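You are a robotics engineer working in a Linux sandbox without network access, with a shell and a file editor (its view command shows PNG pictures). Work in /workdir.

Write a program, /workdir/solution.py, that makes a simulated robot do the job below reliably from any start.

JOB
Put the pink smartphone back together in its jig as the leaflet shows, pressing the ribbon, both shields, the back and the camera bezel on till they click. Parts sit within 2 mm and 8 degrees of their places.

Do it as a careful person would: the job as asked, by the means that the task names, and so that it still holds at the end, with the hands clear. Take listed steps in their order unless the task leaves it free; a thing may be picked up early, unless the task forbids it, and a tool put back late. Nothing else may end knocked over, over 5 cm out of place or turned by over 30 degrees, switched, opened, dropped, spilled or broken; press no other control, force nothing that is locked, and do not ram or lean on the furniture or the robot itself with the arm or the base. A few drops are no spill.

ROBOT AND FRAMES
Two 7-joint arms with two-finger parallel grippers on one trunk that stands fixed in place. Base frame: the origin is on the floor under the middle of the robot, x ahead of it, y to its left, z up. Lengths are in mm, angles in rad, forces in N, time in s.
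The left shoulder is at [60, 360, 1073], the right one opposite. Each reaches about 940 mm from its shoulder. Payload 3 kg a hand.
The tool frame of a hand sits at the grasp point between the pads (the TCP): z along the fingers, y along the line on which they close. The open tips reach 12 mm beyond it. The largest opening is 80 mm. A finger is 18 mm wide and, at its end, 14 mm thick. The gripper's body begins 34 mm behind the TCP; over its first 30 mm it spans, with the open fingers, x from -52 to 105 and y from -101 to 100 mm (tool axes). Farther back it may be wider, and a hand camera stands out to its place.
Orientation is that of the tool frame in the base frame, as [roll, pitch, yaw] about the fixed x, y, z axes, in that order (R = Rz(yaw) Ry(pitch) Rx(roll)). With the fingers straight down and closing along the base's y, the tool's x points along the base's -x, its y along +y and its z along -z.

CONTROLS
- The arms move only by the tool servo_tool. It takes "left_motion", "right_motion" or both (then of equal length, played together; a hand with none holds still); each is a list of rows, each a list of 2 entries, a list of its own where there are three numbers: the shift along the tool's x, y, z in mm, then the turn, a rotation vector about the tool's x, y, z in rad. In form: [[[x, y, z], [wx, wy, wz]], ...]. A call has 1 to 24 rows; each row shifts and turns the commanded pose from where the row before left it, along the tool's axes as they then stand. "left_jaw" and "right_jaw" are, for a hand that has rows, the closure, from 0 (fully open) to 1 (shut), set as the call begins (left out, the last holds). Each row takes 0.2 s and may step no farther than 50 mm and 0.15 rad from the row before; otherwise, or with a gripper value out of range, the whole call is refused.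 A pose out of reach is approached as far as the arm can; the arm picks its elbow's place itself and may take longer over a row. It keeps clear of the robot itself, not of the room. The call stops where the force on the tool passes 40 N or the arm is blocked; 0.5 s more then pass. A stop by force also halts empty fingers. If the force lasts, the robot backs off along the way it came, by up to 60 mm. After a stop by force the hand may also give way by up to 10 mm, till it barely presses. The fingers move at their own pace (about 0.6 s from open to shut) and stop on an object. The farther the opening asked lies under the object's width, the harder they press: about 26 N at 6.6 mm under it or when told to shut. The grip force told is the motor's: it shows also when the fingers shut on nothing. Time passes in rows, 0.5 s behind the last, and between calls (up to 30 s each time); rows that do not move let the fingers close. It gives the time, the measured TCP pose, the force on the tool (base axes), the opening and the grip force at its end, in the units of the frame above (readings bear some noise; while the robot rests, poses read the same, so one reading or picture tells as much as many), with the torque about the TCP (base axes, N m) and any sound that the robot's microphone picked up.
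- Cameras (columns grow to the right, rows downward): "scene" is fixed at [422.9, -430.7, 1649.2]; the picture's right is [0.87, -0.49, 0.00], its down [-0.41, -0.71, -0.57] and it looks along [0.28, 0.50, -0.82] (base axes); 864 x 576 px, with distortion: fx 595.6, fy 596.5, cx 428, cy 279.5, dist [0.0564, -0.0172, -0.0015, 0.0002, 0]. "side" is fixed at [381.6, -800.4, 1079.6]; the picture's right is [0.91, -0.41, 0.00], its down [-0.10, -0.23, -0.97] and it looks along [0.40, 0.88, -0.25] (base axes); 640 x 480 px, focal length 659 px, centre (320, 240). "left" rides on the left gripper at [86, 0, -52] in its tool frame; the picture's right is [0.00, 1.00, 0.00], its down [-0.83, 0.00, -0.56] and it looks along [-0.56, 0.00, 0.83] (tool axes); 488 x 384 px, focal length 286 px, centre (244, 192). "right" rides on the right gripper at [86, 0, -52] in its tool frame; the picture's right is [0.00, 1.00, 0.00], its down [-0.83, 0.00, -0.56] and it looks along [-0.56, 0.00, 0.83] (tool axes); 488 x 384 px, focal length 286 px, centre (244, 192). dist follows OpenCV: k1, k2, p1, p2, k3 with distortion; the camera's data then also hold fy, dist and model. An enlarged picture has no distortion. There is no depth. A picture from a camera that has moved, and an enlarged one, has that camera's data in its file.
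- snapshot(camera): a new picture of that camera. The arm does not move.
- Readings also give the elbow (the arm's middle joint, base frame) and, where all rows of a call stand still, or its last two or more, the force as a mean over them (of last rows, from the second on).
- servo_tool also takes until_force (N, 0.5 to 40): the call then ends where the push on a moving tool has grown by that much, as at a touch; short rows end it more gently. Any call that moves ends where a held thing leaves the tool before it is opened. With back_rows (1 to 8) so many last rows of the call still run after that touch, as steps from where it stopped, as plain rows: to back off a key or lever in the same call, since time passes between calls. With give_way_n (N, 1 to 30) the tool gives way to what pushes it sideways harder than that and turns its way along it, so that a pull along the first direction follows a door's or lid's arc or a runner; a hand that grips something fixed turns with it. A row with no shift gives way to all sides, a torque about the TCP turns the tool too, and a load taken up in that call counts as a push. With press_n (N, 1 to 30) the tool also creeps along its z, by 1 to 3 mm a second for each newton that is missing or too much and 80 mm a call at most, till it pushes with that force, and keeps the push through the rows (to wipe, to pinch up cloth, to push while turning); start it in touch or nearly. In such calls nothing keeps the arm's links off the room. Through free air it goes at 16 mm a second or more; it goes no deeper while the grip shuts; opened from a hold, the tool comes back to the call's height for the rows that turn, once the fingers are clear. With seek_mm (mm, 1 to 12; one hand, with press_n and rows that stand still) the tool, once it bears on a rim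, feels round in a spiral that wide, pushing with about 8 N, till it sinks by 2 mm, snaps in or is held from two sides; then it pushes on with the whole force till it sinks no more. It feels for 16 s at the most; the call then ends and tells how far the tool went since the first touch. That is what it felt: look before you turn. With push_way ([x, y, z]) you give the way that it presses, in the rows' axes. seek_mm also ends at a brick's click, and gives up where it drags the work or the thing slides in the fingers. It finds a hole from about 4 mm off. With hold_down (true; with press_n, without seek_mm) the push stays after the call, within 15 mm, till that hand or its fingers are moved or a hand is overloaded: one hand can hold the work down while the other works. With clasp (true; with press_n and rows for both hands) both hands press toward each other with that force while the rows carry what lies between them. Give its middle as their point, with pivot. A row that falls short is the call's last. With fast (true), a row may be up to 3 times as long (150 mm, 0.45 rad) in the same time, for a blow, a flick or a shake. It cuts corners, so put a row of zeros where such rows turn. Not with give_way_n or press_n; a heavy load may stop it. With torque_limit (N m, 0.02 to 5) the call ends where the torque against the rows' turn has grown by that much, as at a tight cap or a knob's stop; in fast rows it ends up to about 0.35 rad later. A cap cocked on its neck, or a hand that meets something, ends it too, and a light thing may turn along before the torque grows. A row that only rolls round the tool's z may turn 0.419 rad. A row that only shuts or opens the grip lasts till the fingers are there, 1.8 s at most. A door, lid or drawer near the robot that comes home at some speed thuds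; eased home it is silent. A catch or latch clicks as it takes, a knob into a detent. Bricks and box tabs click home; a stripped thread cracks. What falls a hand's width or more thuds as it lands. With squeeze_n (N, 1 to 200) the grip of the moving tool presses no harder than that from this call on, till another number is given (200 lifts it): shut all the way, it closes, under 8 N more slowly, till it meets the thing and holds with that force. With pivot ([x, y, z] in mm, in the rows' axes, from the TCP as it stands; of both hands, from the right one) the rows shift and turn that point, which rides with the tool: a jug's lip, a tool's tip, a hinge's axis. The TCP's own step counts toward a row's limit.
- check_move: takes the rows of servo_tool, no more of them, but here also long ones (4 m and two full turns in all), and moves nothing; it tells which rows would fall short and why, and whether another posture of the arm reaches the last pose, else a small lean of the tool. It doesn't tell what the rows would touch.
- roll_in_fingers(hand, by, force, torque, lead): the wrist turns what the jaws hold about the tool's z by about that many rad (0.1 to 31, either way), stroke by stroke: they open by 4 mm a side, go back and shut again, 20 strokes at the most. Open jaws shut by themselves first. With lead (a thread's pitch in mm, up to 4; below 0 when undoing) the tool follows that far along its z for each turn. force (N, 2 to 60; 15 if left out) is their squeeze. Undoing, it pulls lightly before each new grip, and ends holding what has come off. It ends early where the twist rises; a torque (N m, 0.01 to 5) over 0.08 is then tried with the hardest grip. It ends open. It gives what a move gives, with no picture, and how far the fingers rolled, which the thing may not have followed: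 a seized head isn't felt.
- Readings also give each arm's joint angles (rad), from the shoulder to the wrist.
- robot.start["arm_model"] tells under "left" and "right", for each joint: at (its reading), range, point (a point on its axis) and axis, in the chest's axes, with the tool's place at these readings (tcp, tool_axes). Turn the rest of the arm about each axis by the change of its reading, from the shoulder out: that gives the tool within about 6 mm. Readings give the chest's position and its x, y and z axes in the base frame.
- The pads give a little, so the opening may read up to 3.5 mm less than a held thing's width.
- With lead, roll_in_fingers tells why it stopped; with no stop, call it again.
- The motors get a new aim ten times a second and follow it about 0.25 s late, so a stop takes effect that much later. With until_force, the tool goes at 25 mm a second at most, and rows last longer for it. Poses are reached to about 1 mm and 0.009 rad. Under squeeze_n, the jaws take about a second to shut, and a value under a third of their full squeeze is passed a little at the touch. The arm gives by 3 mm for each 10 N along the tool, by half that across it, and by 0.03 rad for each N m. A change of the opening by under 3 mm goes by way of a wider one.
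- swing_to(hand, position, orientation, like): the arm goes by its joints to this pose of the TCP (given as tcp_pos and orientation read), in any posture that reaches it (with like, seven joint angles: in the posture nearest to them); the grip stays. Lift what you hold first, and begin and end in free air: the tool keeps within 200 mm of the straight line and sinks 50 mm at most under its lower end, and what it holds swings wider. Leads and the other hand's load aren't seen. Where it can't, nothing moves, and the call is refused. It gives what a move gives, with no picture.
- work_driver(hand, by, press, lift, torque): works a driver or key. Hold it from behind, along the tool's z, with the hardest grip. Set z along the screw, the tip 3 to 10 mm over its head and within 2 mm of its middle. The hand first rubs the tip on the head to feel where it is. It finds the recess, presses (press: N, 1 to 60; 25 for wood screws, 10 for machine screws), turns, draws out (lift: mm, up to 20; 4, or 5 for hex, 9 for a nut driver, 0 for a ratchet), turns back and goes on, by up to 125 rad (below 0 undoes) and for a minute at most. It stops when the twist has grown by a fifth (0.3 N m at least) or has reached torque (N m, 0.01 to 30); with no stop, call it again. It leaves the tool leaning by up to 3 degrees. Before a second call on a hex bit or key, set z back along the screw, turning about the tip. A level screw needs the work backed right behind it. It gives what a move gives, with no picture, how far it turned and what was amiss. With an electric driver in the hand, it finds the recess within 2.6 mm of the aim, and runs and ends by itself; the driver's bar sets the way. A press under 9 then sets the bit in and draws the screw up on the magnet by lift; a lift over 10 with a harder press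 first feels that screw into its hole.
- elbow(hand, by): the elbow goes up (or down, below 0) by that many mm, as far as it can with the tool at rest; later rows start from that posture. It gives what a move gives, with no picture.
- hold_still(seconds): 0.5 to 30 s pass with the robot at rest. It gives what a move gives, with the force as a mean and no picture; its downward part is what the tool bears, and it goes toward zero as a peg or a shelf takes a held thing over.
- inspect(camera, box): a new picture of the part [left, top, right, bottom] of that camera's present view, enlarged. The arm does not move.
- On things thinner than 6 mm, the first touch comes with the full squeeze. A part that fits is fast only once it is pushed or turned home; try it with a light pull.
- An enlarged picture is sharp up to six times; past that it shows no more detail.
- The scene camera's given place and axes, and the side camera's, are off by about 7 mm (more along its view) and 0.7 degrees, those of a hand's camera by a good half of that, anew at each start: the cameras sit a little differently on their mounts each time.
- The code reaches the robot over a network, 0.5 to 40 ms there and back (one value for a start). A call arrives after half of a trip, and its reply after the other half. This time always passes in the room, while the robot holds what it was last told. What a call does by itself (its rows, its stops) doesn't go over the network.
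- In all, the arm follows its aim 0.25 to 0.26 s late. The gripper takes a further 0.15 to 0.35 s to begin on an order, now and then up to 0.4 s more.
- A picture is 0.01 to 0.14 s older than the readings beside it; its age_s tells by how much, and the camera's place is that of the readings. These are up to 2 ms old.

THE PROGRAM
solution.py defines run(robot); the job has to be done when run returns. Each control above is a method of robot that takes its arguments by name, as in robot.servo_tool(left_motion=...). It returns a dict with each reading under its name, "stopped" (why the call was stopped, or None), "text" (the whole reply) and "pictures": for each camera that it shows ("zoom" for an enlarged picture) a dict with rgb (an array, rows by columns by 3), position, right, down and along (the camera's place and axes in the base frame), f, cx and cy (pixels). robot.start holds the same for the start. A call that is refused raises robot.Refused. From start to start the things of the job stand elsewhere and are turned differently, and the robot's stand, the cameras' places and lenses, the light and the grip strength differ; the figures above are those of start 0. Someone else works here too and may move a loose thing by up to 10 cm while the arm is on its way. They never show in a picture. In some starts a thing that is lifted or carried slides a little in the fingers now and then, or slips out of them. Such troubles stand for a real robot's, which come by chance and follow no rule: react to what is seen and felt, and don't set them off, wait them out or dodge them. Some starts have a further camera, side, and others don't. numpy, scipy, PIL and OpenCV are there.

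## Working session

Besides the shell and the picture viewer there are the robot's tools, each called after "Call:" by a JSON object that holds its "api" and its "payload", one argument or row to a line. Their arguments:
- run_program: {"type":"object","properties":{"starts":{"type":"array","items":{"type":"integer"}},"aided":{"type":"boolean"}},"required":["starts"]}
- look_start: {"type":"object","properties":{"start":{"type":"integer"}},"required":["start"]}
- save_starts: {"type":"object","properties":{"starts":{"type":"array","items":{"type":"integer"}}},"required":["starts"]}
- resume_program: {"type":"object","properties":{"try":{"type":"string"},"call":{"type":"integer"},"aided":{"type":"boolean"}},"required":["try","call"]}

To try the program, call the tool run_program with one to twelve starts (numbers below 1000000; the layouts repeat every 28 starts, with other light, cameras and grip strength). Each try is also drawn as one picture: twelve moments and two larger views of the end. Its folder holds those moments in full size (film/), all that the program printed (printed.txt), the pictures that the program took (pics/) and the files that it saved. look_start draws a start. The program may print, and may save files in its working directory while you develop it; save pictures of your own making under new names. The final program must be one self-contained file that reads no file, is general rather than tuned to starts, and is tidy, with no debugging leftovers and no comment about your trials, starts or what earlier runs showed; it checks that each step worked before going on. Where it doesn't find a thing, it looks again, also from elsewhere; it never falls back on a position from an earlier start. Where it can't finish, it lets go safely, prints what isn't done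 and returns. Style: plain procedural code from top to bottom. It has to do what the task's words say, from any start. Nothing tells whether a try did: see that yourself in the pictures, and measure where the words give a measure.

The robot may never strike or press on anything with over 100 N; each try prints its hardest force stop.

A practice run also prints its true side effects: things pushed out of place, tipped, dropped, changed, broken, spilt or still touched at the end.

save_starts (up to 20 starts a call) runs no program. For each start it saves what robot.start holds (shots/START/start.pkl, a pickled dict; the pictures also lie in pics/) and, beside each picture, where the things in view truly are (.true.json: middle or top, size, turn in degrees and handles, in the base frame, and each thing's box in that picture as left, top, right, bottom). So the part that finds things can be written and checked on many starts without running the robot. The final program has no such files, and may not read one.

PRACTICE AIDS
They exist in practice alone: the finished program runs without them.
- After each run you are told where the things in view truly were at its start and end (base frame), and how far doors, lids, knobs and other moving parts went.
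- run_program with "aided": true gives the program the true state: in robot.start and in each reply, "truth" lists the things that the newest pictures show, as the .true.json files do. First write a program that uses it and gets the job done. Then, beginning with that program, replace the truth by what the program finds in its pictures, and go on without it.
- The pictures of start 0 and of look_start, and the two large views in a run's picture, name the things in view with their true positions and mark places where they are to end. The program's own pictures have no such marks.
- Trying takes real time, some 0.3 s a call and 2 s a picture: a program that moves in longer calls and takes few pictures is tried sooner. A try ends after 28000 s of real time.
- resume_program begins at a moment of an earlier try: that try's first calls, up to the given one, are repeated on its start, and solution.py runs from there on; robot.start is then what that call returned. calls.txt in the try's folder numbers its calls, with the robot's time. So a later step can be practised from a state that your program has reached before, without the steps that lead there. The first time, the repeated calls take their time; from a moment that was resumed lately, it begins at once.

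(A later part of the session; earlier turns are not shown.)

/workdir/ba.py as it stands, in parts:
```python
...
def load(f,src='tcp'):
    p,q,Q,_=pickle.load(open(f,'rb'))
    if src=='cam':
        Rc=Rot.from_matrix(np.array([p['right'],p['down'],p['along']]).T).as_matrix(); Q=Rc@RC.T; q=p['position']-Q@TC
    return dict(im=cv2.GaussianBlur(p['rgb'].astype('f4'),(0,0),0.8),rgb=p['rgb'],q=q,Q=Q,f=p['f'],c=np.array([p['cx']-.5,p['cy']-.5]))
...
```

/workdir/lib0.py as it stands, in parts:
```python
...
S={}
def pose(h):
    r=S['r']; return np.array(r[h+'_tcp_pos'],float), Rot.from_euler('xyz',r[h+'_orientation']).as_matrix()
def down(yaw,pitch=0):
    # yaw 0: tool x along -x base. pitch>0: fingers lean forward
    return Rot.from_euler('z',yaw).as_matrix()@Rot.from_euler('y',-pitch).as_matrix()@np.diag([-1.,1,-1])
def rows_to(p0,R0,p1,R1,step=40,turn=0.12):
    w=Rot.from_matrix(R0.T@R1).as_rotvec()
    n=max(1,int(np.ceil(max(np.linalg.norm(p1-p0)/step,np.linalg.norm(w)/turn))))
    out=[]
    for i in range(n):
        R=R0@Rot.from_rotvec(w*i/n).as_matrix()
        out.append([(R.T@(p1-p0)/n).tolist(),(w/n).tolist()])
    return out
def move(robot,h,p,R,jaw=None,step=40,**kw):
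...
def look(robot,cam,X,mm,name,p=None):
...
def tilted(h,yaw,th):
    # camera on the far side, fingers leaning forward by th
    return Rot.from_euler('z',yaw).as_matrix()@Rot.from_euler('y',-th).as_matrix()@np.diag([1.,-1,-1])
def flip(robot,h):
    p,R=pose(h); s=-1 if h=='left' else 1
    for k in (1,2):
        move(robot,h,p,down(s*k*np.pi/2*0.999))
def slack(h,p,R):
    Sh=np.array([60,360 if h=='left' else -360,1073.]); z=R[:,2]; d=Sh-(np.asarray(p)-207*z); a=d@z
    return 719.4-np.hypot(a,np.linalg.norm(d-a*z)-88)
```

```bash
cd /workdir; cat lib0.py > solution.py; cat >> solution.py <<'E'
def run(robot):
    S['r']=robot.start; log=[]
    move(robot,'left',[500,400,1020],down(0))
    rng=np.random.default_rng(0)
    Z=[[[0,0,0],[0,0,0]]]
    for h,C in (('right',np.array([700,-50,850.])),('left',np.array([700,250,850.]))):
        move(robot,h,C+[-60,0,80],down(0)); flip(robot,h)
        R=tilted(h,0,0.35); move(robot,h,C,R); c=C; Rc=R
        for i in range(70):
            a=3 if i<25 else 30
            n=C+rng.uniform(-a,a,3); Rn=R if i<35 else Rot.from_rotvec(rng.uniform(-.03,.03,3)).as_matrix()@R
            r=S['r']=robot.servo_tool(**{h+'_motion':rows_to(c,Rc,n,Rn)+Z}); c=n; Rc=Rn
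            log.append((h,c,Rc,r[h+'_tcp_pos'],r[h+'_orientation']))
        move(robot,h,[500,-400 if h=='right' else 400,950],R)
    pickle.dump(log,open('log.pkl','wb'))
E
cat > an4.py <<'E'
import pickle,numpy as np,sys
from scipy.spatial.transform import Rotation as Rot
np.set_printoptions(precision=3,suppress=True,linewidth=170)
for D in sys.argv[1:]:
  log=pickle.load(open(D+'/log.pkl','rb'))
  for h in ('right','left'):
    L=[l for l in log if l[0]==h]; P=np.array([l[3] for l in L]); C=np.array([l[1] for l in L])
    print(D,h,'err',(P-C).mean(0),(P-C).std(0))
    for idx in (slice(0,25),slice(25,70)):
        best=[]
        a=np.radians(np.arange(-45,45,.02))
        for s in np.arange(.95,1.05,.001):
            A=np.exp(2j*np.pi/s*(np.outer(np.cos(a),P[idx,0])+np.outer(np.sin(a),P[idx,1]))).mean(1)
            B=np.exp(2j*np.pi/s*(np.outer(-np.sin(a),P[idx,0])+np.outer(np.cos(a),P[idx,1]))).mean(1)
            Zz=np.exp(2j*np.pi/s*P[idx,2]).mean()
            i=(abs(A)+abs(B)).argmax(); best.append((abs(A[i])+abs(B[i])+abs(Zz),s,np.degrees(a[i]),abs(A[i]),abs(B[i]),abs(Zz),np.angle(A[i])/2/np.pi,np.angle(B[i])/2/np.pi,np.angle(Zz)/2/np.pi))
        print(np.array(max(best)))
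    W=np.array([(Rot.from_euler('xyz',l[4])*Rot.from_matrix(L[0][2]).inv()).as_rotvec() for l in L[35:]])
    Wc=np.array([Rot.from_matrix(l[2]@L[0][2].T).as_rotvec() for l in L[35:]])
    print((W-Wc).mean(0)*1000,(W-Wc).std(0)*1000)
    g=np.arange(-200,200,4.); K=np.stack(np.meshgrid(g,g,g[g>=0]),-1).reshape(-1,3); K=K[np.linalg.norm(K,axis=1)>50]
    A=np.abs(np.exp(2j*np.pi*(K@W.T)).mean(1))
    for _ in range(5):
        i=A.argmax(); print(K[i],np.degrees(1/np.linalg.norm(K[i])),A[i]); A[(np.linalg.norm(K-K[i],axis=1)<30)|(np.linalg.norm(K+K[i],axis=1)<30)]=0
E
```

```text
(no output)
```

Call:
{"api": "run_program", "payload": {
  "starts": [8,36]
}}

```text
start 8: the program ran to its end; ended at 165 s after 151 calls; force stops 0; side effects: none; picture: runs/011_start8/film.png
truly, at the start (base frame, mm): blue logic board middle [830.0, 302.0, 754.0], turned -76.0 degrees; green socket board middle [845.0, 240.0, 754.0], turned -76.0 degrees; loudspeaker module middle [858.0, 188.0, 755.0], turned -76.0 degrees; large silver camera middle [768.0, 293.0, 756.0], turned -76.0 degrees; gold wide camera middle [782.0, 237.0, 756.0], turned -76.0 degrees; red earpiece middle [714.0, 280.0, 755.0], turned -76.0 degrees; coin motor middle [728.0, 223.0, 755.0], turned -76.0 degrees; silver flat battery middle [854.0, -236.0, 755.0], turned -82.0 degrees; orange ribbon strip middle [850.0, -313.0, 753.0], turned -82.0 degrees; steel upper shield middle [761.0, -249.0, 755.0], turned -82.0 degrees; black lower shield middle [728.0, -318.0, 755.0], turned -82.0 degrees; pink back shell middle [828.0, -401.0, 756.0], turned -82.0 degrees; camera bezel middle [742.0, 167.0, 754.0], turned -76.0 degrees; white sorting board middle [782.0, 237.0, 746.0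], turned -76.0 degrees; pink phone chassis middle [765.0, -20.0, 757.0], turned -90.0 degrees; aluminium phone jig middle [765.0, -20.0, 749.0], turned -90.0 degrees
truly, at the end (base frame, mm): blue logic board middle [830.0, 302.0, 754.0], turned -76.0 degrees; green socket board middle [845.0, 240.0, 754.0], turned -76.0 degrees; loudspeaker module middle [858.0, 188.0, 755.0], turned -76.0 degrees; large silver camera middle [768.0, 293.0, 756.0], turned -76.0 degrees; gold wide camera middle [782.0, 237.0, 756.0], turned -76.0 degrees; red earpiece middle [714.0, 280.0, 755.0], turned -76.0 degrees; coin motor middle [728.0, 223.0, 755.0], turned -76.0 degrees; silver flat battery middle [854.0, -236.0, 755.0], turned -82.0 degrees; orange ribbon strip middle [850.0, -313.0, 753.0], turned -82.0 degrees; steel upper shield middle [761.0, -249.0, 755.0], turned -82.0 degrees; black lower shield middle [728.0, -318.0, 755.0], turned -82.0 degrees; pink back shell middle [828.0, -401.0, 756.0], turned -82.0 degrees; camera bezel middle [742.0, 167.0, 754.0], turned -76.0 degrees; teal sorting board middle [807.0, -321.0, 748.0], turned -82.0 degrees; white sorting board middle [782.0, 237.0, 746.0], turned -76.0 degrees
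move left [ 500  400 1020] err [-0.7  0.5  1.2] [-0.0016 -0.002  -0.0016] None F [-0.1, 1.2, 0.8] w 79.9 1.6 []
move right [640. -50. 930.] err [0.1 0.2 1.7] [-0.0006 -0.      0.0006] None F [-0.4, 0.8, -0.3] w 79.8 3.8 []
move right [640.1 -49.8 931.7] err [ 0.5  0.  -1.6] [-0.004   0.0016 -0.0016] None F [-0.5, -0.3, 0.7] w 79.8 7.9 []
move right [640.1 -49.8 931.7] err [ 0.   0.  -0.2] [ 0.0016 -0.      0.0011] None F [0.6, 0.5, -1.0] w 79.8 11.3 []
move right [700. -50. 850.] err [ 0.3 -0.7  1. ] [ 0.0034  0.003  -0.0058] None F [-1.0, -0.1, 0.0] w 79.8 12.4 []
move right [ 500 -400  950] err [-0.7  2.1  1.4] [ 0.0004  0.001  -0.0039] None F [-0.4, 0.2, 0.6] w 79.8 84.2 []
move left [640. 250. 930.] err [ 0.2 -1.5  0.1] [ 0.0016  0.002  -0.0016] None F [-0.5, -0.2, -0.2] w 79.9 85.9 []
move left [640.2 248.5 930.1] err [ 0.9  1.7 -1.7] [-0.002   0.0036  0.0006] None F [-0.8, -0.4, 0.5] w 79.9 89.2 []
move left [640.2 248.5 930.1] err [ 0.1 -0.2 -0.2] [-0.0036 -0.002   0.0059] None F [0.6, -0.1, -0.1] w 79.9 92.7 []
move left [700. 250. 850.] err [ 0.2 -0.8  1.8] [ 0.0034 -0.001   0.0012] None F [-0.4, -0.5, 0.1] w 79.9 93.8 []
move left [500 400 950] err [-0.1 -1.5 -0.4] [-0.0062 -0.006   0.0027] None F [-0.4, 0.4, -0.8] w 79.9 164.8 []

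start 36: the program ran to its end; ended at 163 s after 151 calls; force stops 0; side effects: none; picture: runs/011_start36/film.png
truly, at the start (base frame, mm): blue logic board middle [830.0, 302.0, 754.0], turned -76.0 degrees; green socket board middle [845.0, 240.0, 754.0], turned -76.0 degrees; loudspeaker module middle [858.0, 188.0, 755.0], turned -76.0 degrees; large silver camera middle [768.0, 293.0, 756.0], turned -76.0 degrees; gold wide camera middle [782.0, 237.0, 756.0], turned -76.0 degrees; small black camera middle [796.0, 181.0, 755.0], turned -76.0 degrees; red earpiece middle [714.0, 280.0, 755.0], turned -76.0 degrees; coin motor middle [728.0, 224.0, 755.0], turned -76.0 degrees; silver flat battery middle [854.0, -236.0, 755.0], turned -82.0 degrees; orange ribbon strip middle [850.0, -313.0, 753.0], turned -82.0 degrees; steel upper shield middle [761.0, -249.0, 755.0], turned -82.0 degrees; black lower shield middle [728.0, -318.0, 755.0], turned -82.0 degrees; pink back shell middle [828.0, -401.0, 756.0], turned -82.0 degrees; camera bezel middle [742.0, 167.0, 754.0], turned -76.0 degrees; white sorting board middle [782.0, 237.0, 746.0], turned -76.0 degrees; teal sorting board middle [807.0, -321.0, 748.0], turned -82.0 degrees
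truly, at the end (base frame, mm): blue logic board middle [830.0, 302.0, 754.0], turned -76.0 degrees; green socket board middle [845.0, 240.0, 754.0], turned -76.0 degrees; loudspeaker module middle [858.0, 188.0, 755.0], turned -76.0 degrees; large silver camera middle [768.0, 293.0, 756.0], turned -76.0 degrees; gold wide camera middle [782.0, 237.0, 756.0], turned -76.0 degrees; small black camera middle [796.0, 181.0, 755.0], turned -76.0 degrees; red earpiece middle [714.0, 280.0, 755.0], turned -76.0 degrees; coin motor middle [728.0, 224.0, 755.0], turned -76.0 degrees; silver flat battery middle [854.0, -236.0, 755.0], turned -82.0 degrees; orange ribbon strip middle [850.0, -313.0, 753.0], turned -82.0 degrees; steel upper shield middle [761.0, -249.0, 755.0], turned -82.0 degrees; black lower shield middle [728.0, -318.0, 755.0], turned -82.0 degrees; pink back shell middle [828.0, -401.0, 756.0], turned -82.0 degrees; camera bezel middle [742.0, 167.0, 754.0], turned -76.0 degrees; teal sorting board middle [807.0, -321.0, 748.0], turned -82.0 degrees; white sorting board middle [782.0, 237.0, 746.0], turned -76.0 degrees
move left [ 500  400 1020] err [-0.4 -1.  -0.4] [-0.0016 -0.002  -0.0006] None F [0.3, -0.4, -0.6] w 79.9 1.4 []
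move right [640. -50. 930.] err [-0.1  1.7 -0.5] [-0.0036  0.     -0.0004] None F [0.0, -0.8, -1.1] w 80.0 2.9 []
move right [639.9 -48.3 929.5] err [-1.1 -1.7  0.1] [-0.     -0.0006  0.0004] None F [0.5, 0.6, -0.2] w 80.0 6.2 []
move right [639.9 -48.3 929.5] err [ 0.4 -0.6 -0.3] [-0.0016 -0.002   0.0011] None F [-0.1, -0.1, 0.1] w 80.0 9.5 []
move right [700. -50. 850.] err [-2.   0.8  0.5] [ 0.0053  0.006  -0.0051] None F [-0.3, -0.1, 0.2] w 80.0 10.6 []
move right [ 500 -400  950] err [-2.3 -1.7 -4.4] [ 0.0034 -0.001  -0.0008] None F [0.5, 0.3, -0.2] w 80.0 80.8 []
move left [640. 250. 930.] err [0.8 1.3 2.1] [ 0.0004 -0.     -0.0006] None F [-0.3, 0.3, 0.1] w 79.9 83.3 []
move left [640.8 251.3 932.1] err [-0.5  0.  -1.5] [0.003  0.0004 0.0036] None F [0.5, 0.1, 0.2] w 79.9 87.3 []
move left [640.8 251.3 932.1] err [ 0.3 -0.1  0.1] [-0.0056 -0.     -0.0051] None F [-0.1, 0.0, 0.4] w 79.9 90.6 []
move left [700. 250. 850.] err [-1.6 -0.7  0.3] [ 0.0015 -0.003   0.0075] None F [-0.2, 0.3, 0.6] w 79.9 92.0 []
move left [500 400 950] err [ 1.4  0.2 -1.2] [-0.0062 -0.004  -0.0043] None F [-0.1, 0.3, -0.1] w 79.9 162.8 []
```

```bash
cd /workdir; python3 an4.py $(ls -d runs/*/ | tail -2)
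```

```text
runs/011_start36/ right err [0.208 0.517 0.52 ] [0.816 0.735 0.828]
[ 1.054  1.05  23.4    0.38   0.462  0.212 -0.029  0.158  0.361]
[0.869 1.05  6.24  0.416 0.293 0.161 0.07  0.3   0.454]
[ 4.42   1.285 -2.65 ] [1.816 2.424 2.116]
[-68. -68.  80.] 0.45802925054134513 0.6062642431097283
[-124.   68.    8.] 0.4044956661325842 0.5590067621228267
[184.  96. 144.] 0.22682194294277286 0.5412008787507633
[-188. -172.  156.] 0.1917716744844354 0.5356908846559901
[  4. -56. 140.] 0.3798506228679933 0.5341781158198559
runs/011_start36/ left err [-0.767  0.376  0.275] [0.775 0.789 0.806]
[0.982 1.05  4.76  0.48  0.185 0.317 0.167 0.346 0.492]
[  0.87    0.963 -32.22    0.323   0.309   0.239  -0.14    0.015   0.371]
[2.217 0.735 2.413] [1.892 2.627 2.54 ]
[64. 60. 12.] 0.6470898699148334 0.6835298785611115
[-120.  108.   44.] 0.34240777434075714 0.6012059760865273
[-128.  136.  188.] 0.21621202815757568 0.549942435718555
[-200.   56.   12.] 0.2754095568124597 0.531979261961199
[-172. -104.   44.] 0.27846314329774147 0.5302551139204082
runs/011_start8/ right err [0.244 0.435 0.153] [0.427 0.501 0.438]
[ 0.933  0.95  -8.8    0.449  0.242  0.242 -0.364 -0.207 -0.037]
[ 0.861  1.048 24.34   0.345  0.381  0.136  0.204  0.375  0.357]
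[ 4.778 -1.34  -1.009] [2.004 2.517 1.937]
[  0.   4. 124.] 0.46182251821707854 0.6600267924303636
[ 152. -180.  152.] 0.20435687788454918 0.6063615565407457
[140. 168. 152.] 0.21513633975248472 0.5980208107306375
[-108.  192.  128.] 0.22488481803849839 0.5772981130391666
[-68. 152. 124.] 0.2759712529785971 0.5621970841505273
runs/011_start8/ left err [ 0.413 -0.082  0.595] [0.47  0.501 0.461]
[  1.235   1.002 -33.56    0.398   0.398   0.44   -0.003  -0.265   0.146]
[ 0.898  1.046 33.32   0.228  0.341  0.329  0.102  0.133 -0.476]
[ 1.522 -4.389 -3.51 ] [2.    2.449 2.098]
[88. 40. 84.] 0.44740487134490964 0.5540259921542452
[-68. 140.  72.] 0.33411031786309087 0.5539772711444646
[-64.  88.  56.] 0.468192784909802 0.5246922800284698
[140. 128.  56.] 0.2896831333381122 0.5156822044457895
[-144.    4.  136.] 0.2892103739315352 0.514564070922037
```

```bash
cd /workdir; cat > an5.py <<'E'
import pickle,numpy as np,sys
from scipy.spatial.transform import Rotation as Rot
np.set_printoptions(precision=2,suppress=True,linewidth=170,floatmode='fixed',sign=' ')
for D,h in (('runs/011_start36','right'),('runs/011_start8','right')):
    log=pickle.load(open(D+'/log.pkl','rb'))
    L=[l for l in log if l[0]==h]; P=np.array([l[3] for l in L]); C=np.array([l[1] for l in L])
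    E=P-C; dC=np.diff(C,axis=0); 
    W=np.array([(Rot.from_euler('xyz',l[4])*Rot.from_matrix(l[2]).inv()).as_rotvec() for l in L])*1000
    if '36' in D:
      for i in range(1,42): print(dC[i-1],E[i],P[i]-P[i-1],W[i].round())
    print('corr step',[np.corrcoef(dC[:24,k],E[1:25,k])[0,1].round(2) for k in range(3)],[np.corrcoef(dC[25:,k],E[26:,k])[0,1].round(2) for k in range(3)],'auto',[np.corrcoef(E[:-1,k],E[1:,k])[0,1].round(2) for k in range(3)],E[:25].std(0),E[25:].std(0))
E
python3 an5.py
```

```text
[-3.72  3.26  5.23] [-0.80  0.92 -0.38] [-4.00  4.30  5.20] [ 3.00  4.00 -6.00]
[ 3.54 -0.50 -2.21] [-0.34  0.32  0.04] [ 4.00 -1.10 -1.80] [ 3.00  4.00 -6.00]
[ 1.97  0.52 -3.25] [-0.21 -0.20 -0.02] [ 2.10  0.00 -3.30] [ 3.00  4.00 -6.00]
[-0.47 -4.69  4.36] [ 0.36 -0.20  0.22] [ 0.10 -4.70  4.60] [ 3.00  4.00 -6.00]
[-4.09  4.98 -1.13] [ 0.05 -0.08  0.35] [-4.40  5.10 -1.00] [ 3.00  4.00 -6.00]
[ 0.74 -2.64 -3.08] [ 0.50 -0.04  0.73] [ 1.20 -2.60 -2.70] [ 3.00  4.00 -6.00]
[-1.05  1.49  3.71] [ 0.35  1.18  1.02] [-1.20  2.70  4.00] [ 3.00  4.00 -6.00]
[ 2.95 -1.72  2.10] [ 0.41  0.70  0.22] [ 3.00 -2.20  1.30] [ 3.00  4.00 -6.00]
[ 2.19  1.81 -2.08] [-0.09  1.19  0.70] [ 1.70  2.30 -1.60] [ 3.00  4.00 -6.00]
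[-1.75 -1.78 -3.09] [ 0.07  0.57  0.89] [-1.60 -2.40 -2.90] [ 3.00  4.00 -6.00]
[ 0.20  0.82  1.05] [-0.63  0.85  0.94] [-0.50  1.10  1.10] [ 3.00  4.00 -6.00]
[-1.41  2.18  3.74] [-0.12  0.66  0.50] [-0.90  2.00  3.30] [ 3.00  4.00 -6.00]
[-0.77 -1.91 -3.67] [-0.05  0.07  0.37] [-0.70 -2.50 -3.80] [ 3.00  4.00 -6.00]
[ 1.42 -1.40  0.42] [-0.07  0.67 -0.05] [ 1.40 -0.80  0.00] [ 3.00  4.00 -6.00]
[ 1.78 -0.66  1.39] [-0.64  0.04  0.36] [ 1.20 -1.30  1.80] [ 3.00  4.00 -6.00]
[-4.84  3.63  0.98] [-1.00  0.80 -0.02] [-5.20  4.40  0.60] [ 3.00  4.00 -6.00]
[ 0.93  0.26 -4.37] [-0.84  0.94  0.35] [ 1.10  0.40 -4.00] [ 3.00  4.00 -6.00]
[ 0.58 -4.36  2.35] [-0.52  0.90  0.10] [ 0.90 -4.40  2.10] [ 3.00  4.00 -6.00]
[ 2.76  0.48 -2.39] [ 0.12  0.82  0.39] [ 3.40  0.40 -2.10] [ 3.00  4.00 -6.00]
[-2.35 -0.19  0.23] [ 0.07  0.81  0.26] [-2.40 -0.20  0.10] [ 3.00  4.00 -6.00]
[ 1.05  0.60  3.49] [ 1.02  0.21  0.67] [ 2.00  0.00  3.90] [ 3.00  4.00 -6.00]
[-2.28  3.86 -1.84] [ 0.10  0.65  0.21] [-3.20  4.30 -2.30] [ 3.00  4.00 -6.00]
[-0.56 -1.88  3.37] [ 0.37  0.73  0.54] [-0.30 -1.80  3.70] [ 3.00  4.00 -6.00]
[ 2.01  1.95 -2.56] [ 0.36  0.67  0.60] [ 2.00  1.90 -2.50] [ 3.00  4.00 -6.00]
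[-4.13  4.49 29.71] [ 0.99 -0.31  0.69] [-3.50  3.50 29.80] [ 3.00  4.00 -6.00]
[ 31.42  -9.61 -14.24] [ 1.26 -0.80 -0.36] [ 31.70 -10.10 -15.30] [ 3.00  4.00 -4.00]
[-27.09   4.16   1.68] [ 1.65  0.34  1.35] [-26.70   5.30   3.40] [ 3.00  3.00 -4.00]
[-4.97 12.31 -4.48] [ 0.72 -0.77  0.53] [-5.90 11.20 -5.30] [ 3.00  3.00 -4.00]
[ 31.04 -37.17   1.07] [ 0.98 -0.60  1.86] [ 31.30 -37.00   2.40] [ 3.00  3.00 -4.00]
[ -0.28  51.18 -42.86] [ 1.55  0.52  2.72] [  0.30  52.30 -42.00] [ 3.00  4.00 -4.00]
[-3.83  0.80 56.55] [ 1.08  0.03  2.67] [-4.30  0.30 56.50] [ 3.00  3.00 -4.00]
[-42.89  -0.51  -4.04] [ 0.57  0.44  2.50] [-43.40  -0.10  -4.20] [ 3.00  3.00 -4.00]
[ 40.42 -29.56 -39.45] [-0.04  0.10  0.56] [ 39.80 -29.90 -41.40] [ 3.00  4.00 -4.00]
[-1.23 26.61  2.03] [-0.41  1.89  1.33] [-1.60 28.40  2.80] [ 3.00  3.00 -4.00]
[-15.78 -28.85  39.89] [-0.44  0.83  0.54] [-15.80 -29.90  39.10] [ 4.00  1.00 -1.00]
[-30.63  16.59 -54.90] [-2.10  1.35  0.44] [-32.30  17.10 -55.00] [ 3.00 -2.00 -6.00]
[ 2.26  7.33  3.04] [-1.26  2.02  0.70] [ 3.10  8.00  3.30] [ 6.00  2.00 -3.00]
[ 29.77 -34.95  10.50] [-0.33  0.67  0.10] [ 30.70 -36.30   9.90] [ 2.00  3.00  0.00]
[-16.43  19.64  18.74] [-1.30 -0.07  0.15] [-17.40  18.90  18.80] [ 1.00 -1.00 -1.00]
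[  7.47  13.92   4.34] [-0.67  0.01  1.01] [  8.10  14.00   5.20] [ 3.00 -0.00 -3.00]
[ 10.86   1.81 -28.86] [ 2.06  1.40 -1.23] [ 13.60   3.20 -31.10] [ 5.00  5.00 -5.00]
corr step [np.float64(0.23), np.float64(0.24), np.float64(-0.11)] [np.float64(0.17), np.float64(0.07), np.float64(0.0)] auto [np.float64(0.51), np.float64(0.4), np.float64(0.51)] [ 0.48  0.43  0.36] [ 0.91  0.86  0.98]
corr step [np.float64(0.17), np.float64(-0.27), np.float64(-0.14)] [np.float64(0.32), np.float64(0.18), np.float64(0.02)] auto [np.float64(0.27), np.float64(0.37), np.float64(0.4)] [ 0.30  0.42  0.34] [ 0.48  0.54  0.48]
```

```bash
cd /workdir; cat > an6.py <<'E'
import pickle,numpy as np,sys
np.set_printoptions(precision=3,suppress=True,linewidth=170,floatmode='fixed',sign=' ')
for D in ('runs/011_start36','runs/011_start8'):
  for h in ('right','left'):
    log=pickle.load(open(D+'/log.pkl','rb'))
    L=[l for l in log if l[0]==h]; P=np.array([l[3] for l in L]); C=np.array([l[1] for l in L])
    E=P-C; dC=np.diff(C,axis=0)
    A=np.c_[C[26:]-C.mean(0),dC[25:],np.ones(44)]
    x=np.linalg.lstsq(A,E[26:],rcond=None)[0]; r=E[26:]-A@x; print(D,h,E[26:].std(0),r.std(0),[np.corrcoef(r[:-1,k],r[1:,k])[0,1].round(2) for k in range(3)])
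E
python3 an6.py
```

```text
runs/011_start36 right [ 0.920  0.860  0.995] [ 0.815  0.831  0.872] [np.float64(0.32), np.float64(0.4), np.float64(0.34)]
runs/011_start36 left [ 0.867  0.799  0.892] [ 0.756  0.680  0.862] [np.float64(0.3), np.float64(0.21), np.float64(0.54)]
runs/011_start8 right [ 0.485  0.542  0.480] [ 0.425  0.518  0.457] [np.float64(0.19), np.float64(0.4), np.float64(0.4)]
runs/011_start8 left [ 0.542  0.565  0.492] [ 0.473  0.516  0.461] [np.float64(0.49), np.float64(0.18), np.float64(0.37)]
```

```bash
cd /workdir; cat >> lib0.py <<'E'
Z=[[[0,0,0],[0,0,0]]]
def go(robot,h,p,R,jaw=None,step=40,**kw):
    p0,R0=pose(h)
    rows=rows_to(p0,R0,np.array(p,float),R,step)+Z
    for i in range(0,len(rows),24):
        a={h+'_motion':rows[i:i+24]}
        if jaw is not None: a[h+'_jaw']=jaw
        r=S['r']=robot.servo_tool(**a,**kw)
    q,Q=pose(h)
    if r['stopped'] or np.linalg.norm(q-p)>6: print('go',h,np.round(p,1),'err',np.round(q-p,2),r['stopped'])
    return r
def view(robot,h,X,yaw,th,d,ang=0.0):
    # camera at distance d from X, X seen ang rad above the optical axis (away from fingers)
    R=tilted(h,yaw,th); a=np.arctan2(0.562,0.827)-ang
    ray=R@[-np.sin(a),0,np.cos(a)]
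    p=np.asarray(X)-d*ray-R@[86.3,0,-51.9]
    if slack(h,p,R)<5: print('slack',slack(h,p,R),X,yaw,th)
    return go(robot,h,p,R)
E
cat lib0.py > solution.py; cat >> solution.py <<'E'
def run(robot):
    S['r']=robot.start
    C=np.array([765,-20,759.])
    T={t['name']:t for t in robot.start['truth']}
    go(robot,'left',[500,400,1000],down(0)); go(robot,'right',[500,-400,1000],down(0))
    P={'left':{'logic':('blue logic board',48),'sock':('green socket board',32),'spk':('loudspeaker module',25),'sil':('large silver camera',25),'gold':('gold wide camera',25),'blk':('small black camera',25),'ear':('red earpiece',25),'coin':('coin motor',25),'bez':('camera bezel',38)},
       'right':{'bat':('silver flat battery',85),'rib':('orange ribbon strip',95),'up':('steel upper shield',62),'lo':('black lower shield',60),'back':('pink back shell',160)}}
    for h in ('left','right'):
        s=1 if h=='left' else -1
        go(robot,h,[600,s*250,950],down(0)); flip(robot,h)
        k=0
        for yaw,th,dx in ((0,0.6,0),(0,0.15,-20),(0.7,0.25,0),(-0.7,0.25,0),(s*1.3,0.1,-20),(0,0.4,10),(0,0.8,0),(0.35,0.4,0),(-0.35,0.4,0)):
            view(robot,h,C+[dx,0,0],yaw,th,150)
            for x in (-45,45):
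                look(robot,h,C+[x,0,0],60,f'c{h[0]}{k:02d}'); k+=1
        go(robot,h,[640,s*20,850],tilted(h,0,0.3))
        for j,jaw in enumerate((0,0.4,0.8)):
            r=go(robot,h,*pose(h),jaw=jaw); r=S['r']=robot.hold_still(seconds=1); q,Q=pose(h); w=r[h+'_grip_width']; print('w',w)
            for sg in ((-1,1) if j<2 else (0,)):
                look(robot,h,q+Q@[0,sg*(w/2+6),2],38,f'f{h[0]}{j}{sg+1}')
        go(robot,h,*pose(h),jaw=0)
        for n,(name,mm) in P[h].items():
            X=np.array(T[name]['centre'])+[0,0,1]
            for j,(yaw,th) in enumerate(((0,0.6),(0.75,0.1),(-0.75,0.1) if h=='right' else (1.9,-0.1),(0,0.1) if h=='right' else (-0.3,-0.2))):
                view(robot,h,X,yaw,th,max(140,mm*1.3))
                look(robot,h,X,mm,f'{n}{j}')
        go(robot,h,[500,s*400,950],tilted(h,0,0.3))
E
```

```text
(no output)
```

Call:
{"api": "run_program", "payload": {
  "starts": [1],
  "aided": true
}}

```text
start 1: the program ran to its end; ended at 247 s after 202 calls; force stops 0; side effects: none; picture: runs/012_start1/film.png
truly, at the start (base frame, mm): blue logic board middle [756.0, 283.0, 754.0], turned -90.0 degrees; green socket board middle [755.0, 219.0, 754.0], turned -90.0 degrees; loudspeaker module middle [755.0, 165.0, 755.0], turned -90.0 degrees; large silver camera middle [694.0, 289.0, 756.0], turned -90.0 degrees; gold wide camera middle [694.0, 231.0, 756.0], turned -90.0 degrees; small black camera middle [693.0, 173.0, 755.0], turned -90.0 degrees; red earpiece middle [638.0, 290.0, 755.0], turned -90.0 degrees; coin motor middle [638.0, 231.0, 755.0], turned -90.0 degrees; silver flat battery middle [811.0, -158.0, 755.0], turned -91.0 degrees; orange ribbon strip middle [795.0, -234.0, 753.0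], turned -91.0 degrees; steel upper shield middle [717.0, -156.0, 755.0], turned -91.0 degrees; black lower shield middle [674.0, -219.0, 755.0], turned -91.0 degrees; pink back shell middle [760.0, -317.0, 756.0], turned -91.0 degrees; camera bezel middle [637.0, 174.0, 754.0], turned -90.0 degrees; white sorting board middle [694.0, 231.0, 746.0], turned -90.0 degrees; teal sorting board middle [751.0, -235.0, 748.0], turned -91.0 degrees
truly, at the end (base frame, mm): blue logic board middle [756.0, 283.0, 754.0], turned -90.0 degrees; green socket board middle [755.0, 219.0, 754.0], turned -90.0 degrees; loudspeaker module middle [755.0, 165.0, 755.0], turned -90.0 degrees; large silver camera middle [694.0, 289.0, 756.0], turned -90.0 degrees; gold wide camera middle [694.0, 231.0, 756.0], turned -90.0 degrees; red earpiece middle [638.0, 290.0, 755.0], turned -90.0 degrees; coin motor middle [638.0, 231.0, 755.0], turned -90.0 degrees; silver flat battery middle [811.0, -158.0, 755.0], turned -91.0 degrees; orange ribbon strip middle [795.0, -234.0, 753.0], turned -91.0 degrees; steel upper shield middle [717.0, -156.0, 755.0], turned -91.0 degrees; black lower shield middle [674.0, -219.0, 755.0], turned -91.0 degrees; pink back shell middle [760.0, -317.0, 756.0], turned -91.0 degrees; camera bezel middle [637.0, 174.0, 754.0], turned -90.0 degrees; white sorting board middle [694.0, 231.0, 746.0], turned -90.0 degrees; teal sorting board middle [751.0, -235.0, 748.0], turned -91.0 degrees
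move left [597.8 248.7 951.7] err [0.9 1.1 0. ] [0.002  0.0016 0.0016] None F [-0.2, 0.1, -0.1] w 79.8 8.6 []
move left [597.8 248.7 951.7] err [-1.2  0.  -0.6] [-0.0016 -0.     -0.0011] None F [-0.5, 0.5, -0.4] w 79.8 11.9 []
w 79.8
w 48.0
w 15.7
move right [ 599.6 -250.2  949.2] err [-0.6  0.3 -0.8] [-0.002   0.0016  0.0054] None F [0.2, -1.5, -0.5] w 80.0 160.8 []
move right [ 599.6 -250.2  949.2] err [-1.3 -0.4  0.4] [-0.0006  0.      0.0011] None F [0.1, -0.1, -0.7] w 80.0 164.2 []
w 80.0
w 48.0
w 15.9
```

```bash
cd /workdir; ls; ls runs; ls runs/012_start1 | head -150 | tr '\n' ' '; echo; cat lib0.py; cat ba.py
```

```text
an1.py
an2.py
an3.py
an4.py
an5.py
an6.py
ba.py
ba2.py
ba3.py
cal8.npy
lay.py
lib0.py
mont.py
o1.py
o2.py
pics
runs
shots
solution.py
start0
v
003_start0
004_start0
005_start0
006_start0
007_start0
008_start8
009_start8
010_start8
011_start36
011_start8
012_start1
back0.pkl back0.png back1.pkl back1.png back2.pkl back2.png back3.pkl back3.png bat0.pkl bat0.png bat1.pkl bat1.png bat2.pkl bat2.png bat3.pkl bat3.png bez0.pkl bez0.png bez1.pkl bez1.png bez2.pkl bez2.png bez3.pkl bez3.png blk0.pkl blk0.png blk1.pkl blk1.png blk2.pkl blk2.png blk3.pkl blk3.png calls.txt cl00.pkl cl00.png cl01.pkl cl01.png cl02.pkl cl02.png cl03.pkl cl03.png cl04.pkl cl04.png cl05.pkl cl05.png cl06.pkl cl06.png cl07.pkl cl07.png cl08.pkl cl08.png cl09.pkl cl09.png cl10.pkl cl10.png cl11.pkl cl11.png cl12.pkl cl12.png cl13.pkl cl13.png cl14.pkl cl14.png cl15.pkl cl15.png cl16.pkl cl16.png cl17.pkl cl17.png coin0.pkl coin0.png coin1.pkl coin1.png coin2.pkl coin2.png coin3.pkl coin3.png cr00.pkl cr00.png cr01.pkl cr01.png cr02.pkl cr02.png cr03.pkl cr03.png cr04.pkl cr04.png cr05.pkl cr05.png cr06.pkl cr06.png cr07.pkl cr07.png cr08.pkl cr08.png cr09.pkl cr09.png cr10.pkl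 cr10.png cr11.pkl cr11.png cr12.pkl cr12.png cr13.pkl cr13.png cr14.pkl cr14.png cr15.pkl cr15.png cr16.pkl cr16.png cr17.pkl cr17.png ear0.pkl ear0.png ear1.pkl ear1.png ear2.pkl ear2.png ear3.pkl ear3.png film film.png fl00.pkl fl00.png fl02.pkl fl02.png fl10.pkl fl10.png fl12.pkl fl12.png fl21.pkl fl21.png fr00.pkl fr00.png fr02.pkl fr02.png fr10.pkl fr10.png fr12.pkl fr12.png fr21.pkl fr21.png gold0.pkl gold0.png gold1.pkl gold1.png gold2.pkl gold2.png gold3.pkl 
import numpy as np, cv2, time
from scipy.spatial.transform import Rotation as Rot
S={}
def pose(h):
    r=S['r']; return np.array(r[h+'_tcp_pos'],float), Rot.from_euler('xyz',r[h+'_orientation']).as_matrix()
def down(yaw,pitch=0):
    # yaw 0: tool x along -x base. pitch>0: fingers lean forward
    return Rot.from_euler('z',yaw).as_matrix()@Rot.from_euler('y',-pitch).as_matrix()@np.diag([-1.,1,-1])
def rows_to(p0,R0,p1,R1,step=40,turn=0.12):
    w=Rot.from_matrix(R0.T@R1).as_rotvec()
    n=max(1,int(np.ceil(max(np.linalg.norm(p1-p0)/step,np.linalg.norm(w)/turn))))
    out=[]
    for i in range(n):
        R=R0@Rot.from_rotvec(w*i/n).as_matrix()
        out.append([(R.T@(p1-p0)/n).tolist(),(w/n).tolist()])
    return out
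def move(robot,h,p,R,jaw=None,step=40,**kw):
    p0,R0=pose(h)
    rows=rows_to(p0,R0,np.array(p,float),R,step)
    for i in range(0,len(rows),24):
        a={h+'_motion':rows[i:i+24]}
        if jaw is not None: a[h+'_jaw']=jaw
        t=time.time()
        r=robot.servo_tool(**a,**kw); S['r']=r
    q,Q=pose(h)
    print('move',h,np.round(p,1),'err',np.round(q-p,2),np.round(Rot.from_matrix(Q@R.T).as_rotvec(),4),r['stopped'],'F',r[h+'_wrist_force'],'w',r[h+'_grip_width'],r['time_s'],list(r.get('pictures',{})))
    return r
def zoom(robot,cam,box,name):
    r=robot.inspect(camera=cam,box=[int(b) for b in box]); p=r['pictures']['zoom']
    cv2.imwrite(name+'.png',p['rgb'][:,:,::-1]); return p
def proj(p,X):
    d=np.asarray(X,float)-p['position']; z=d@p['along']
    return np.stack([p['cx']+p['f']*(d@p['right'])/z,p['cy']+p['f']*(d@p['down'])/z],-1)
import pickle
def look(robot,cam,X,mm,name,p=None):
    q,Q=pose(cam)
    c={'position':q+Q@[86.4,0,-52],'right':Q@[0,1,0],'down':Q@[-0.826,0,-0.5635],'along':Q@[-0.5635,0,0.826],'f':286,'cx':244,'cy':192}
    u=proj(c,X); d=(np.asarray(X)-c['position'])@c['along']
    hh=max(32,mm/2*286/d); hw=hh*488/384
    u=np.clip(u,[hw,hh],[488-hw,384-hh])
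    r=robot.inspect(camera=cam,box=[int(round(v)) for v in (u[0]-hw,u[1]-hh,u[0]+hw,u[1]+hh)]); p=r['pictures']['zoom']
    cv2.imwrite(name+'.png',p['rgb'][::-1,::-1,::-1])
    pickle.dump((p,q,Q,r.get('truth')),open(name+'.pkl','wb'))
    return r
def tilted(h,yaw,th):
    # camera on the far side, fingers leaning forward by th
    return Rot.from_euler('z',yaw).as_matrix()@Rot.from_euler('y',-th).as_matrix()@np.diag([1.,-1,-1])
def flip(robot,h):
    p,R=pose(h); s=-1 if h=='left' else 1
    for k in (1,2):
        move(robot,h,p,down(s*k*np.pi/2*0.999))
def slack(h,p,R):
    Sh=np.array([60,360 if h=='left' else -360,1073.]); z=R[:,2]; d=Sh-(np.asarray(p)-207*z); a=d@z
    return 719.4-np.hypot(a,np.linalg.norm(d-a*z)-88)
Z=[[[0,0,0],[0,0,0]]]
def go(robot,h,p,R,jaw=None,step=40,**kw):
    p0,R0=pose(h)
    rows=rows_to(p0,R0,np.array(p,float),R,step)+Z
    for i in range(0,len(rows),24):
        a={h+'_motion':rows[i:i+24]}
        if jaw is not None: a[h+'_jaw']=jaw
        r=S['r']=robot.servo_tool(**a,**kw)
    q,Q=pose(h)
    if r['stopped'] or np.linalg.norm(q-p)>6: print('go',h,np.round(p,1),'err',np.round(q-p,2),r['stopped'])
    return r
def view(robot,h,X,yaw,th,d,ang=0.0):
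    # camera at distance d from X, X seen ang rad above the optical axis (away from fingers)
    R=tilted(h,yaw,th); a=np.arctan2(0.562,0.827)-ang
    ray=R@[-np.sin(a),0,np.cos(a)]
    p=np.asarray(X)-d*ray-R@[86.3,0,-51.9]
    if slack(h,p,R)<5: print('slack',slack(h,p,R),X,yaw,th)
    return go(robot,h,p,R)
import pickle,cv2,numpy as np,glob,sys
from scipy.spatial.transform import Rotation as Rot
from scipy.optimize import least_squares
np.set_printoptions(precision=3,suppress=True,linewidth=170)
RC=np.array([[0,1,0],[-0.8271,0,-0.5620],[-0.5620,0,0.8271]]).T; RC=Rot.from_matrix(RC).as_matrix(); TC=np.array([86.3,0,-51.9])
def load(f,src='tcp'):
    p,q,Q,_=pickle.load(open(f,'rb'))
    if src=='cam':
        Rc=Rot.from_matrix(np.array([p['right'],p['down'],p['along']]).T).as_matrix(); Q=Rc@RC.T; q=p['position']-Q@TC
    return dict(im=cv2.GaussianBlur(p['rgb'].astype('f4'),(0,0),0.8),rgb=p['rgb'],q=q,Q=Q,f=p['f'],c=np.array([p['cx']-.5,p['cy']-.5]))
def proj(v,cal,X):
    Rc=v['Q']@RC@Rot.from_rotvec(cal[3:6]).as_matrix(); d=(X-v['q']-v['Q']@(TC+cal[:3]))@Rc
    return v['c']+v['f']*(1+(cal[6] if len(cal)>6 else 0))*d[:,:2]/d[:,2:]
def rect(u,v,a,b,z,m=1.0,step=1.2,n=None):
    P=[];N=[]
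    for k,(nx,ny) in enumerate(((1,0),(-1,0),(0,1),(0,-1))):
        L=(b if nx else a)/2-m
        for t in np.linspace(-L,L,n[0 if nx else 1]):
            P.append([u+nx*a/2+t*abs(ny),v+ny*b/2+t*abs(nx),z]); N.append([nx,ny,0])
    return np.array(P),np.array(N,float)
def measure(v,uv,n,r,pol):
    s=np.arange(-r-1,r+1.01,.5); t=n[:,::-1]*[1,-1]
    pr=0
    for o in (-2,0,2):
        g=(uv+o*t)[:,None]+s[None,:,None]*n[:,None]
        pr=pr+cv2.remap(v['im'],g[...,0].astype('f4'),g[...,1].astype('f4'),cv2.INTER_CUBIC)/3
    d=pr[:,2:]-pr[:,:-2]; s=s[1:-1]
    g=np.where(pol[:,None]==0,np.linalg.norm(d,axis=2),pol[:,None]*d.sum(2)/1.732)
    k=np.argmax(g[:,1:-1],1)+1; i=np.arange(len(k))
    a,b,c=g[i,k-1],g[i,k],g[i,k+1]
    off=s[k]+.5*np.clip(.5*(a-c)/np.minimum(a-2*b+c,-1e-6),-1,1)
    H,W=v['im'].shape[:2]
    ok=(b>6)&(b>=a)&(b>=c)&(uv[:,0]>r+3)&(uv[:,0]<W-r-3)&(uv[:,1]>r+3)&(uv[:,1]<H-r-3)
    return uv+off[:,None]*n,ok
if __name__=='__main__':
  names='sil gold ear blk logic bat sock spk pad s1 s2'.split()
  G0=np.array([[57,21,12.6,12.6,0],[42,21,10.6,10.6,0],[60.5,-1,7.6,14.6,0],[60,-20,8.6,8.6,0],[37.5,-8,30.6,40.6,0],[-12,0,62.6,56.6,0],[-56.3,2,16.6,26.6,0],[-56,-20.5,17.6,14.6,0],[37.5,-8,16,23,-2],[-12,14.5,47,9,-2],[-12,-14.5,47,9,-2]],float)
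  ns=[(max(4,int(g[3]/2)),max(4,int(g[2]/2))) for g in G0]
  def model(G):
    a=[rect(*g,m=1.5,n=n) for g,n in zip(G,ns)]
    return np.vstack([x[0] for x in a]),np.vstack([x[1] for x in a]),np.concatenate([np.full(len(x[0]),1 if k<8 else -1) for k,x in enumerate(a)])
  for src in ('tcp','cam'):
    V=[load(f,src) for f in sorted(glob.glob('runs/008_start8/c??.pkl'))]
    x=np.r_[0,0,0,0,0,0,0,760,G0.ravel()]
    def W(x):
        G=x[8:].reshape(-1,5); P,N,pol=model(G); return P+[765,-20,x[7]],N,pol
    for it,r in enumerate([45,35,25,15,8,5,4,3]):
        P,N,pol=W(x); M=[]
        for v in V:
            uv=proj(v,x,P); t=proj(v,x,P+.1*np.cross([0,0,1],N))-uv; n=t[:,::-1]*[1,-1]; n/=np.linalg.norm(n,axis=1)[:,None]
            n*=np.sign(((proj(v,x,P+.1*N)-uv)*n).sum(1))[:,None]
            m,ok=measure(v,uv,n,r,pol); M.append((m[ok],n[ok],ok))
        def res(y,sep=False):
            P=W(y)[0]; o=[((proj(v,y,P[ok])-m)*n).sum(1) for v,(m,n,ok) in zip(V,M)]
            if sep: return o
            wt=np.ones((11,5))*(1000 if it<4 else .1); wt[:8,4]=1000
            return np.concatenate(o+[((y[8:]-G0.ravel())*wt.ravel()),[y[6]*(1e5 if it<6 else 1)]])
        x=least_squares(res,x,loss='soft_l1',f_scale=r/8,x_scale=np.r_[1,1,1,.01,.01,.01,.01,1,np.ones(55)],max_nfev=12).x
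    o=res(x,True)
    print(src,x[:3],x[3:7]*1000,x[7],np.median(np.abs(np.concatenate(o)))*1.48); print(np.array([np.median(np.abs(a))*1.48 for a in o]))
    if src=='tcp':
      for n,g in zip(names,x[8:].reshape(-1,5)): print(n,g)
      np.save('cal8.npy',x)
```

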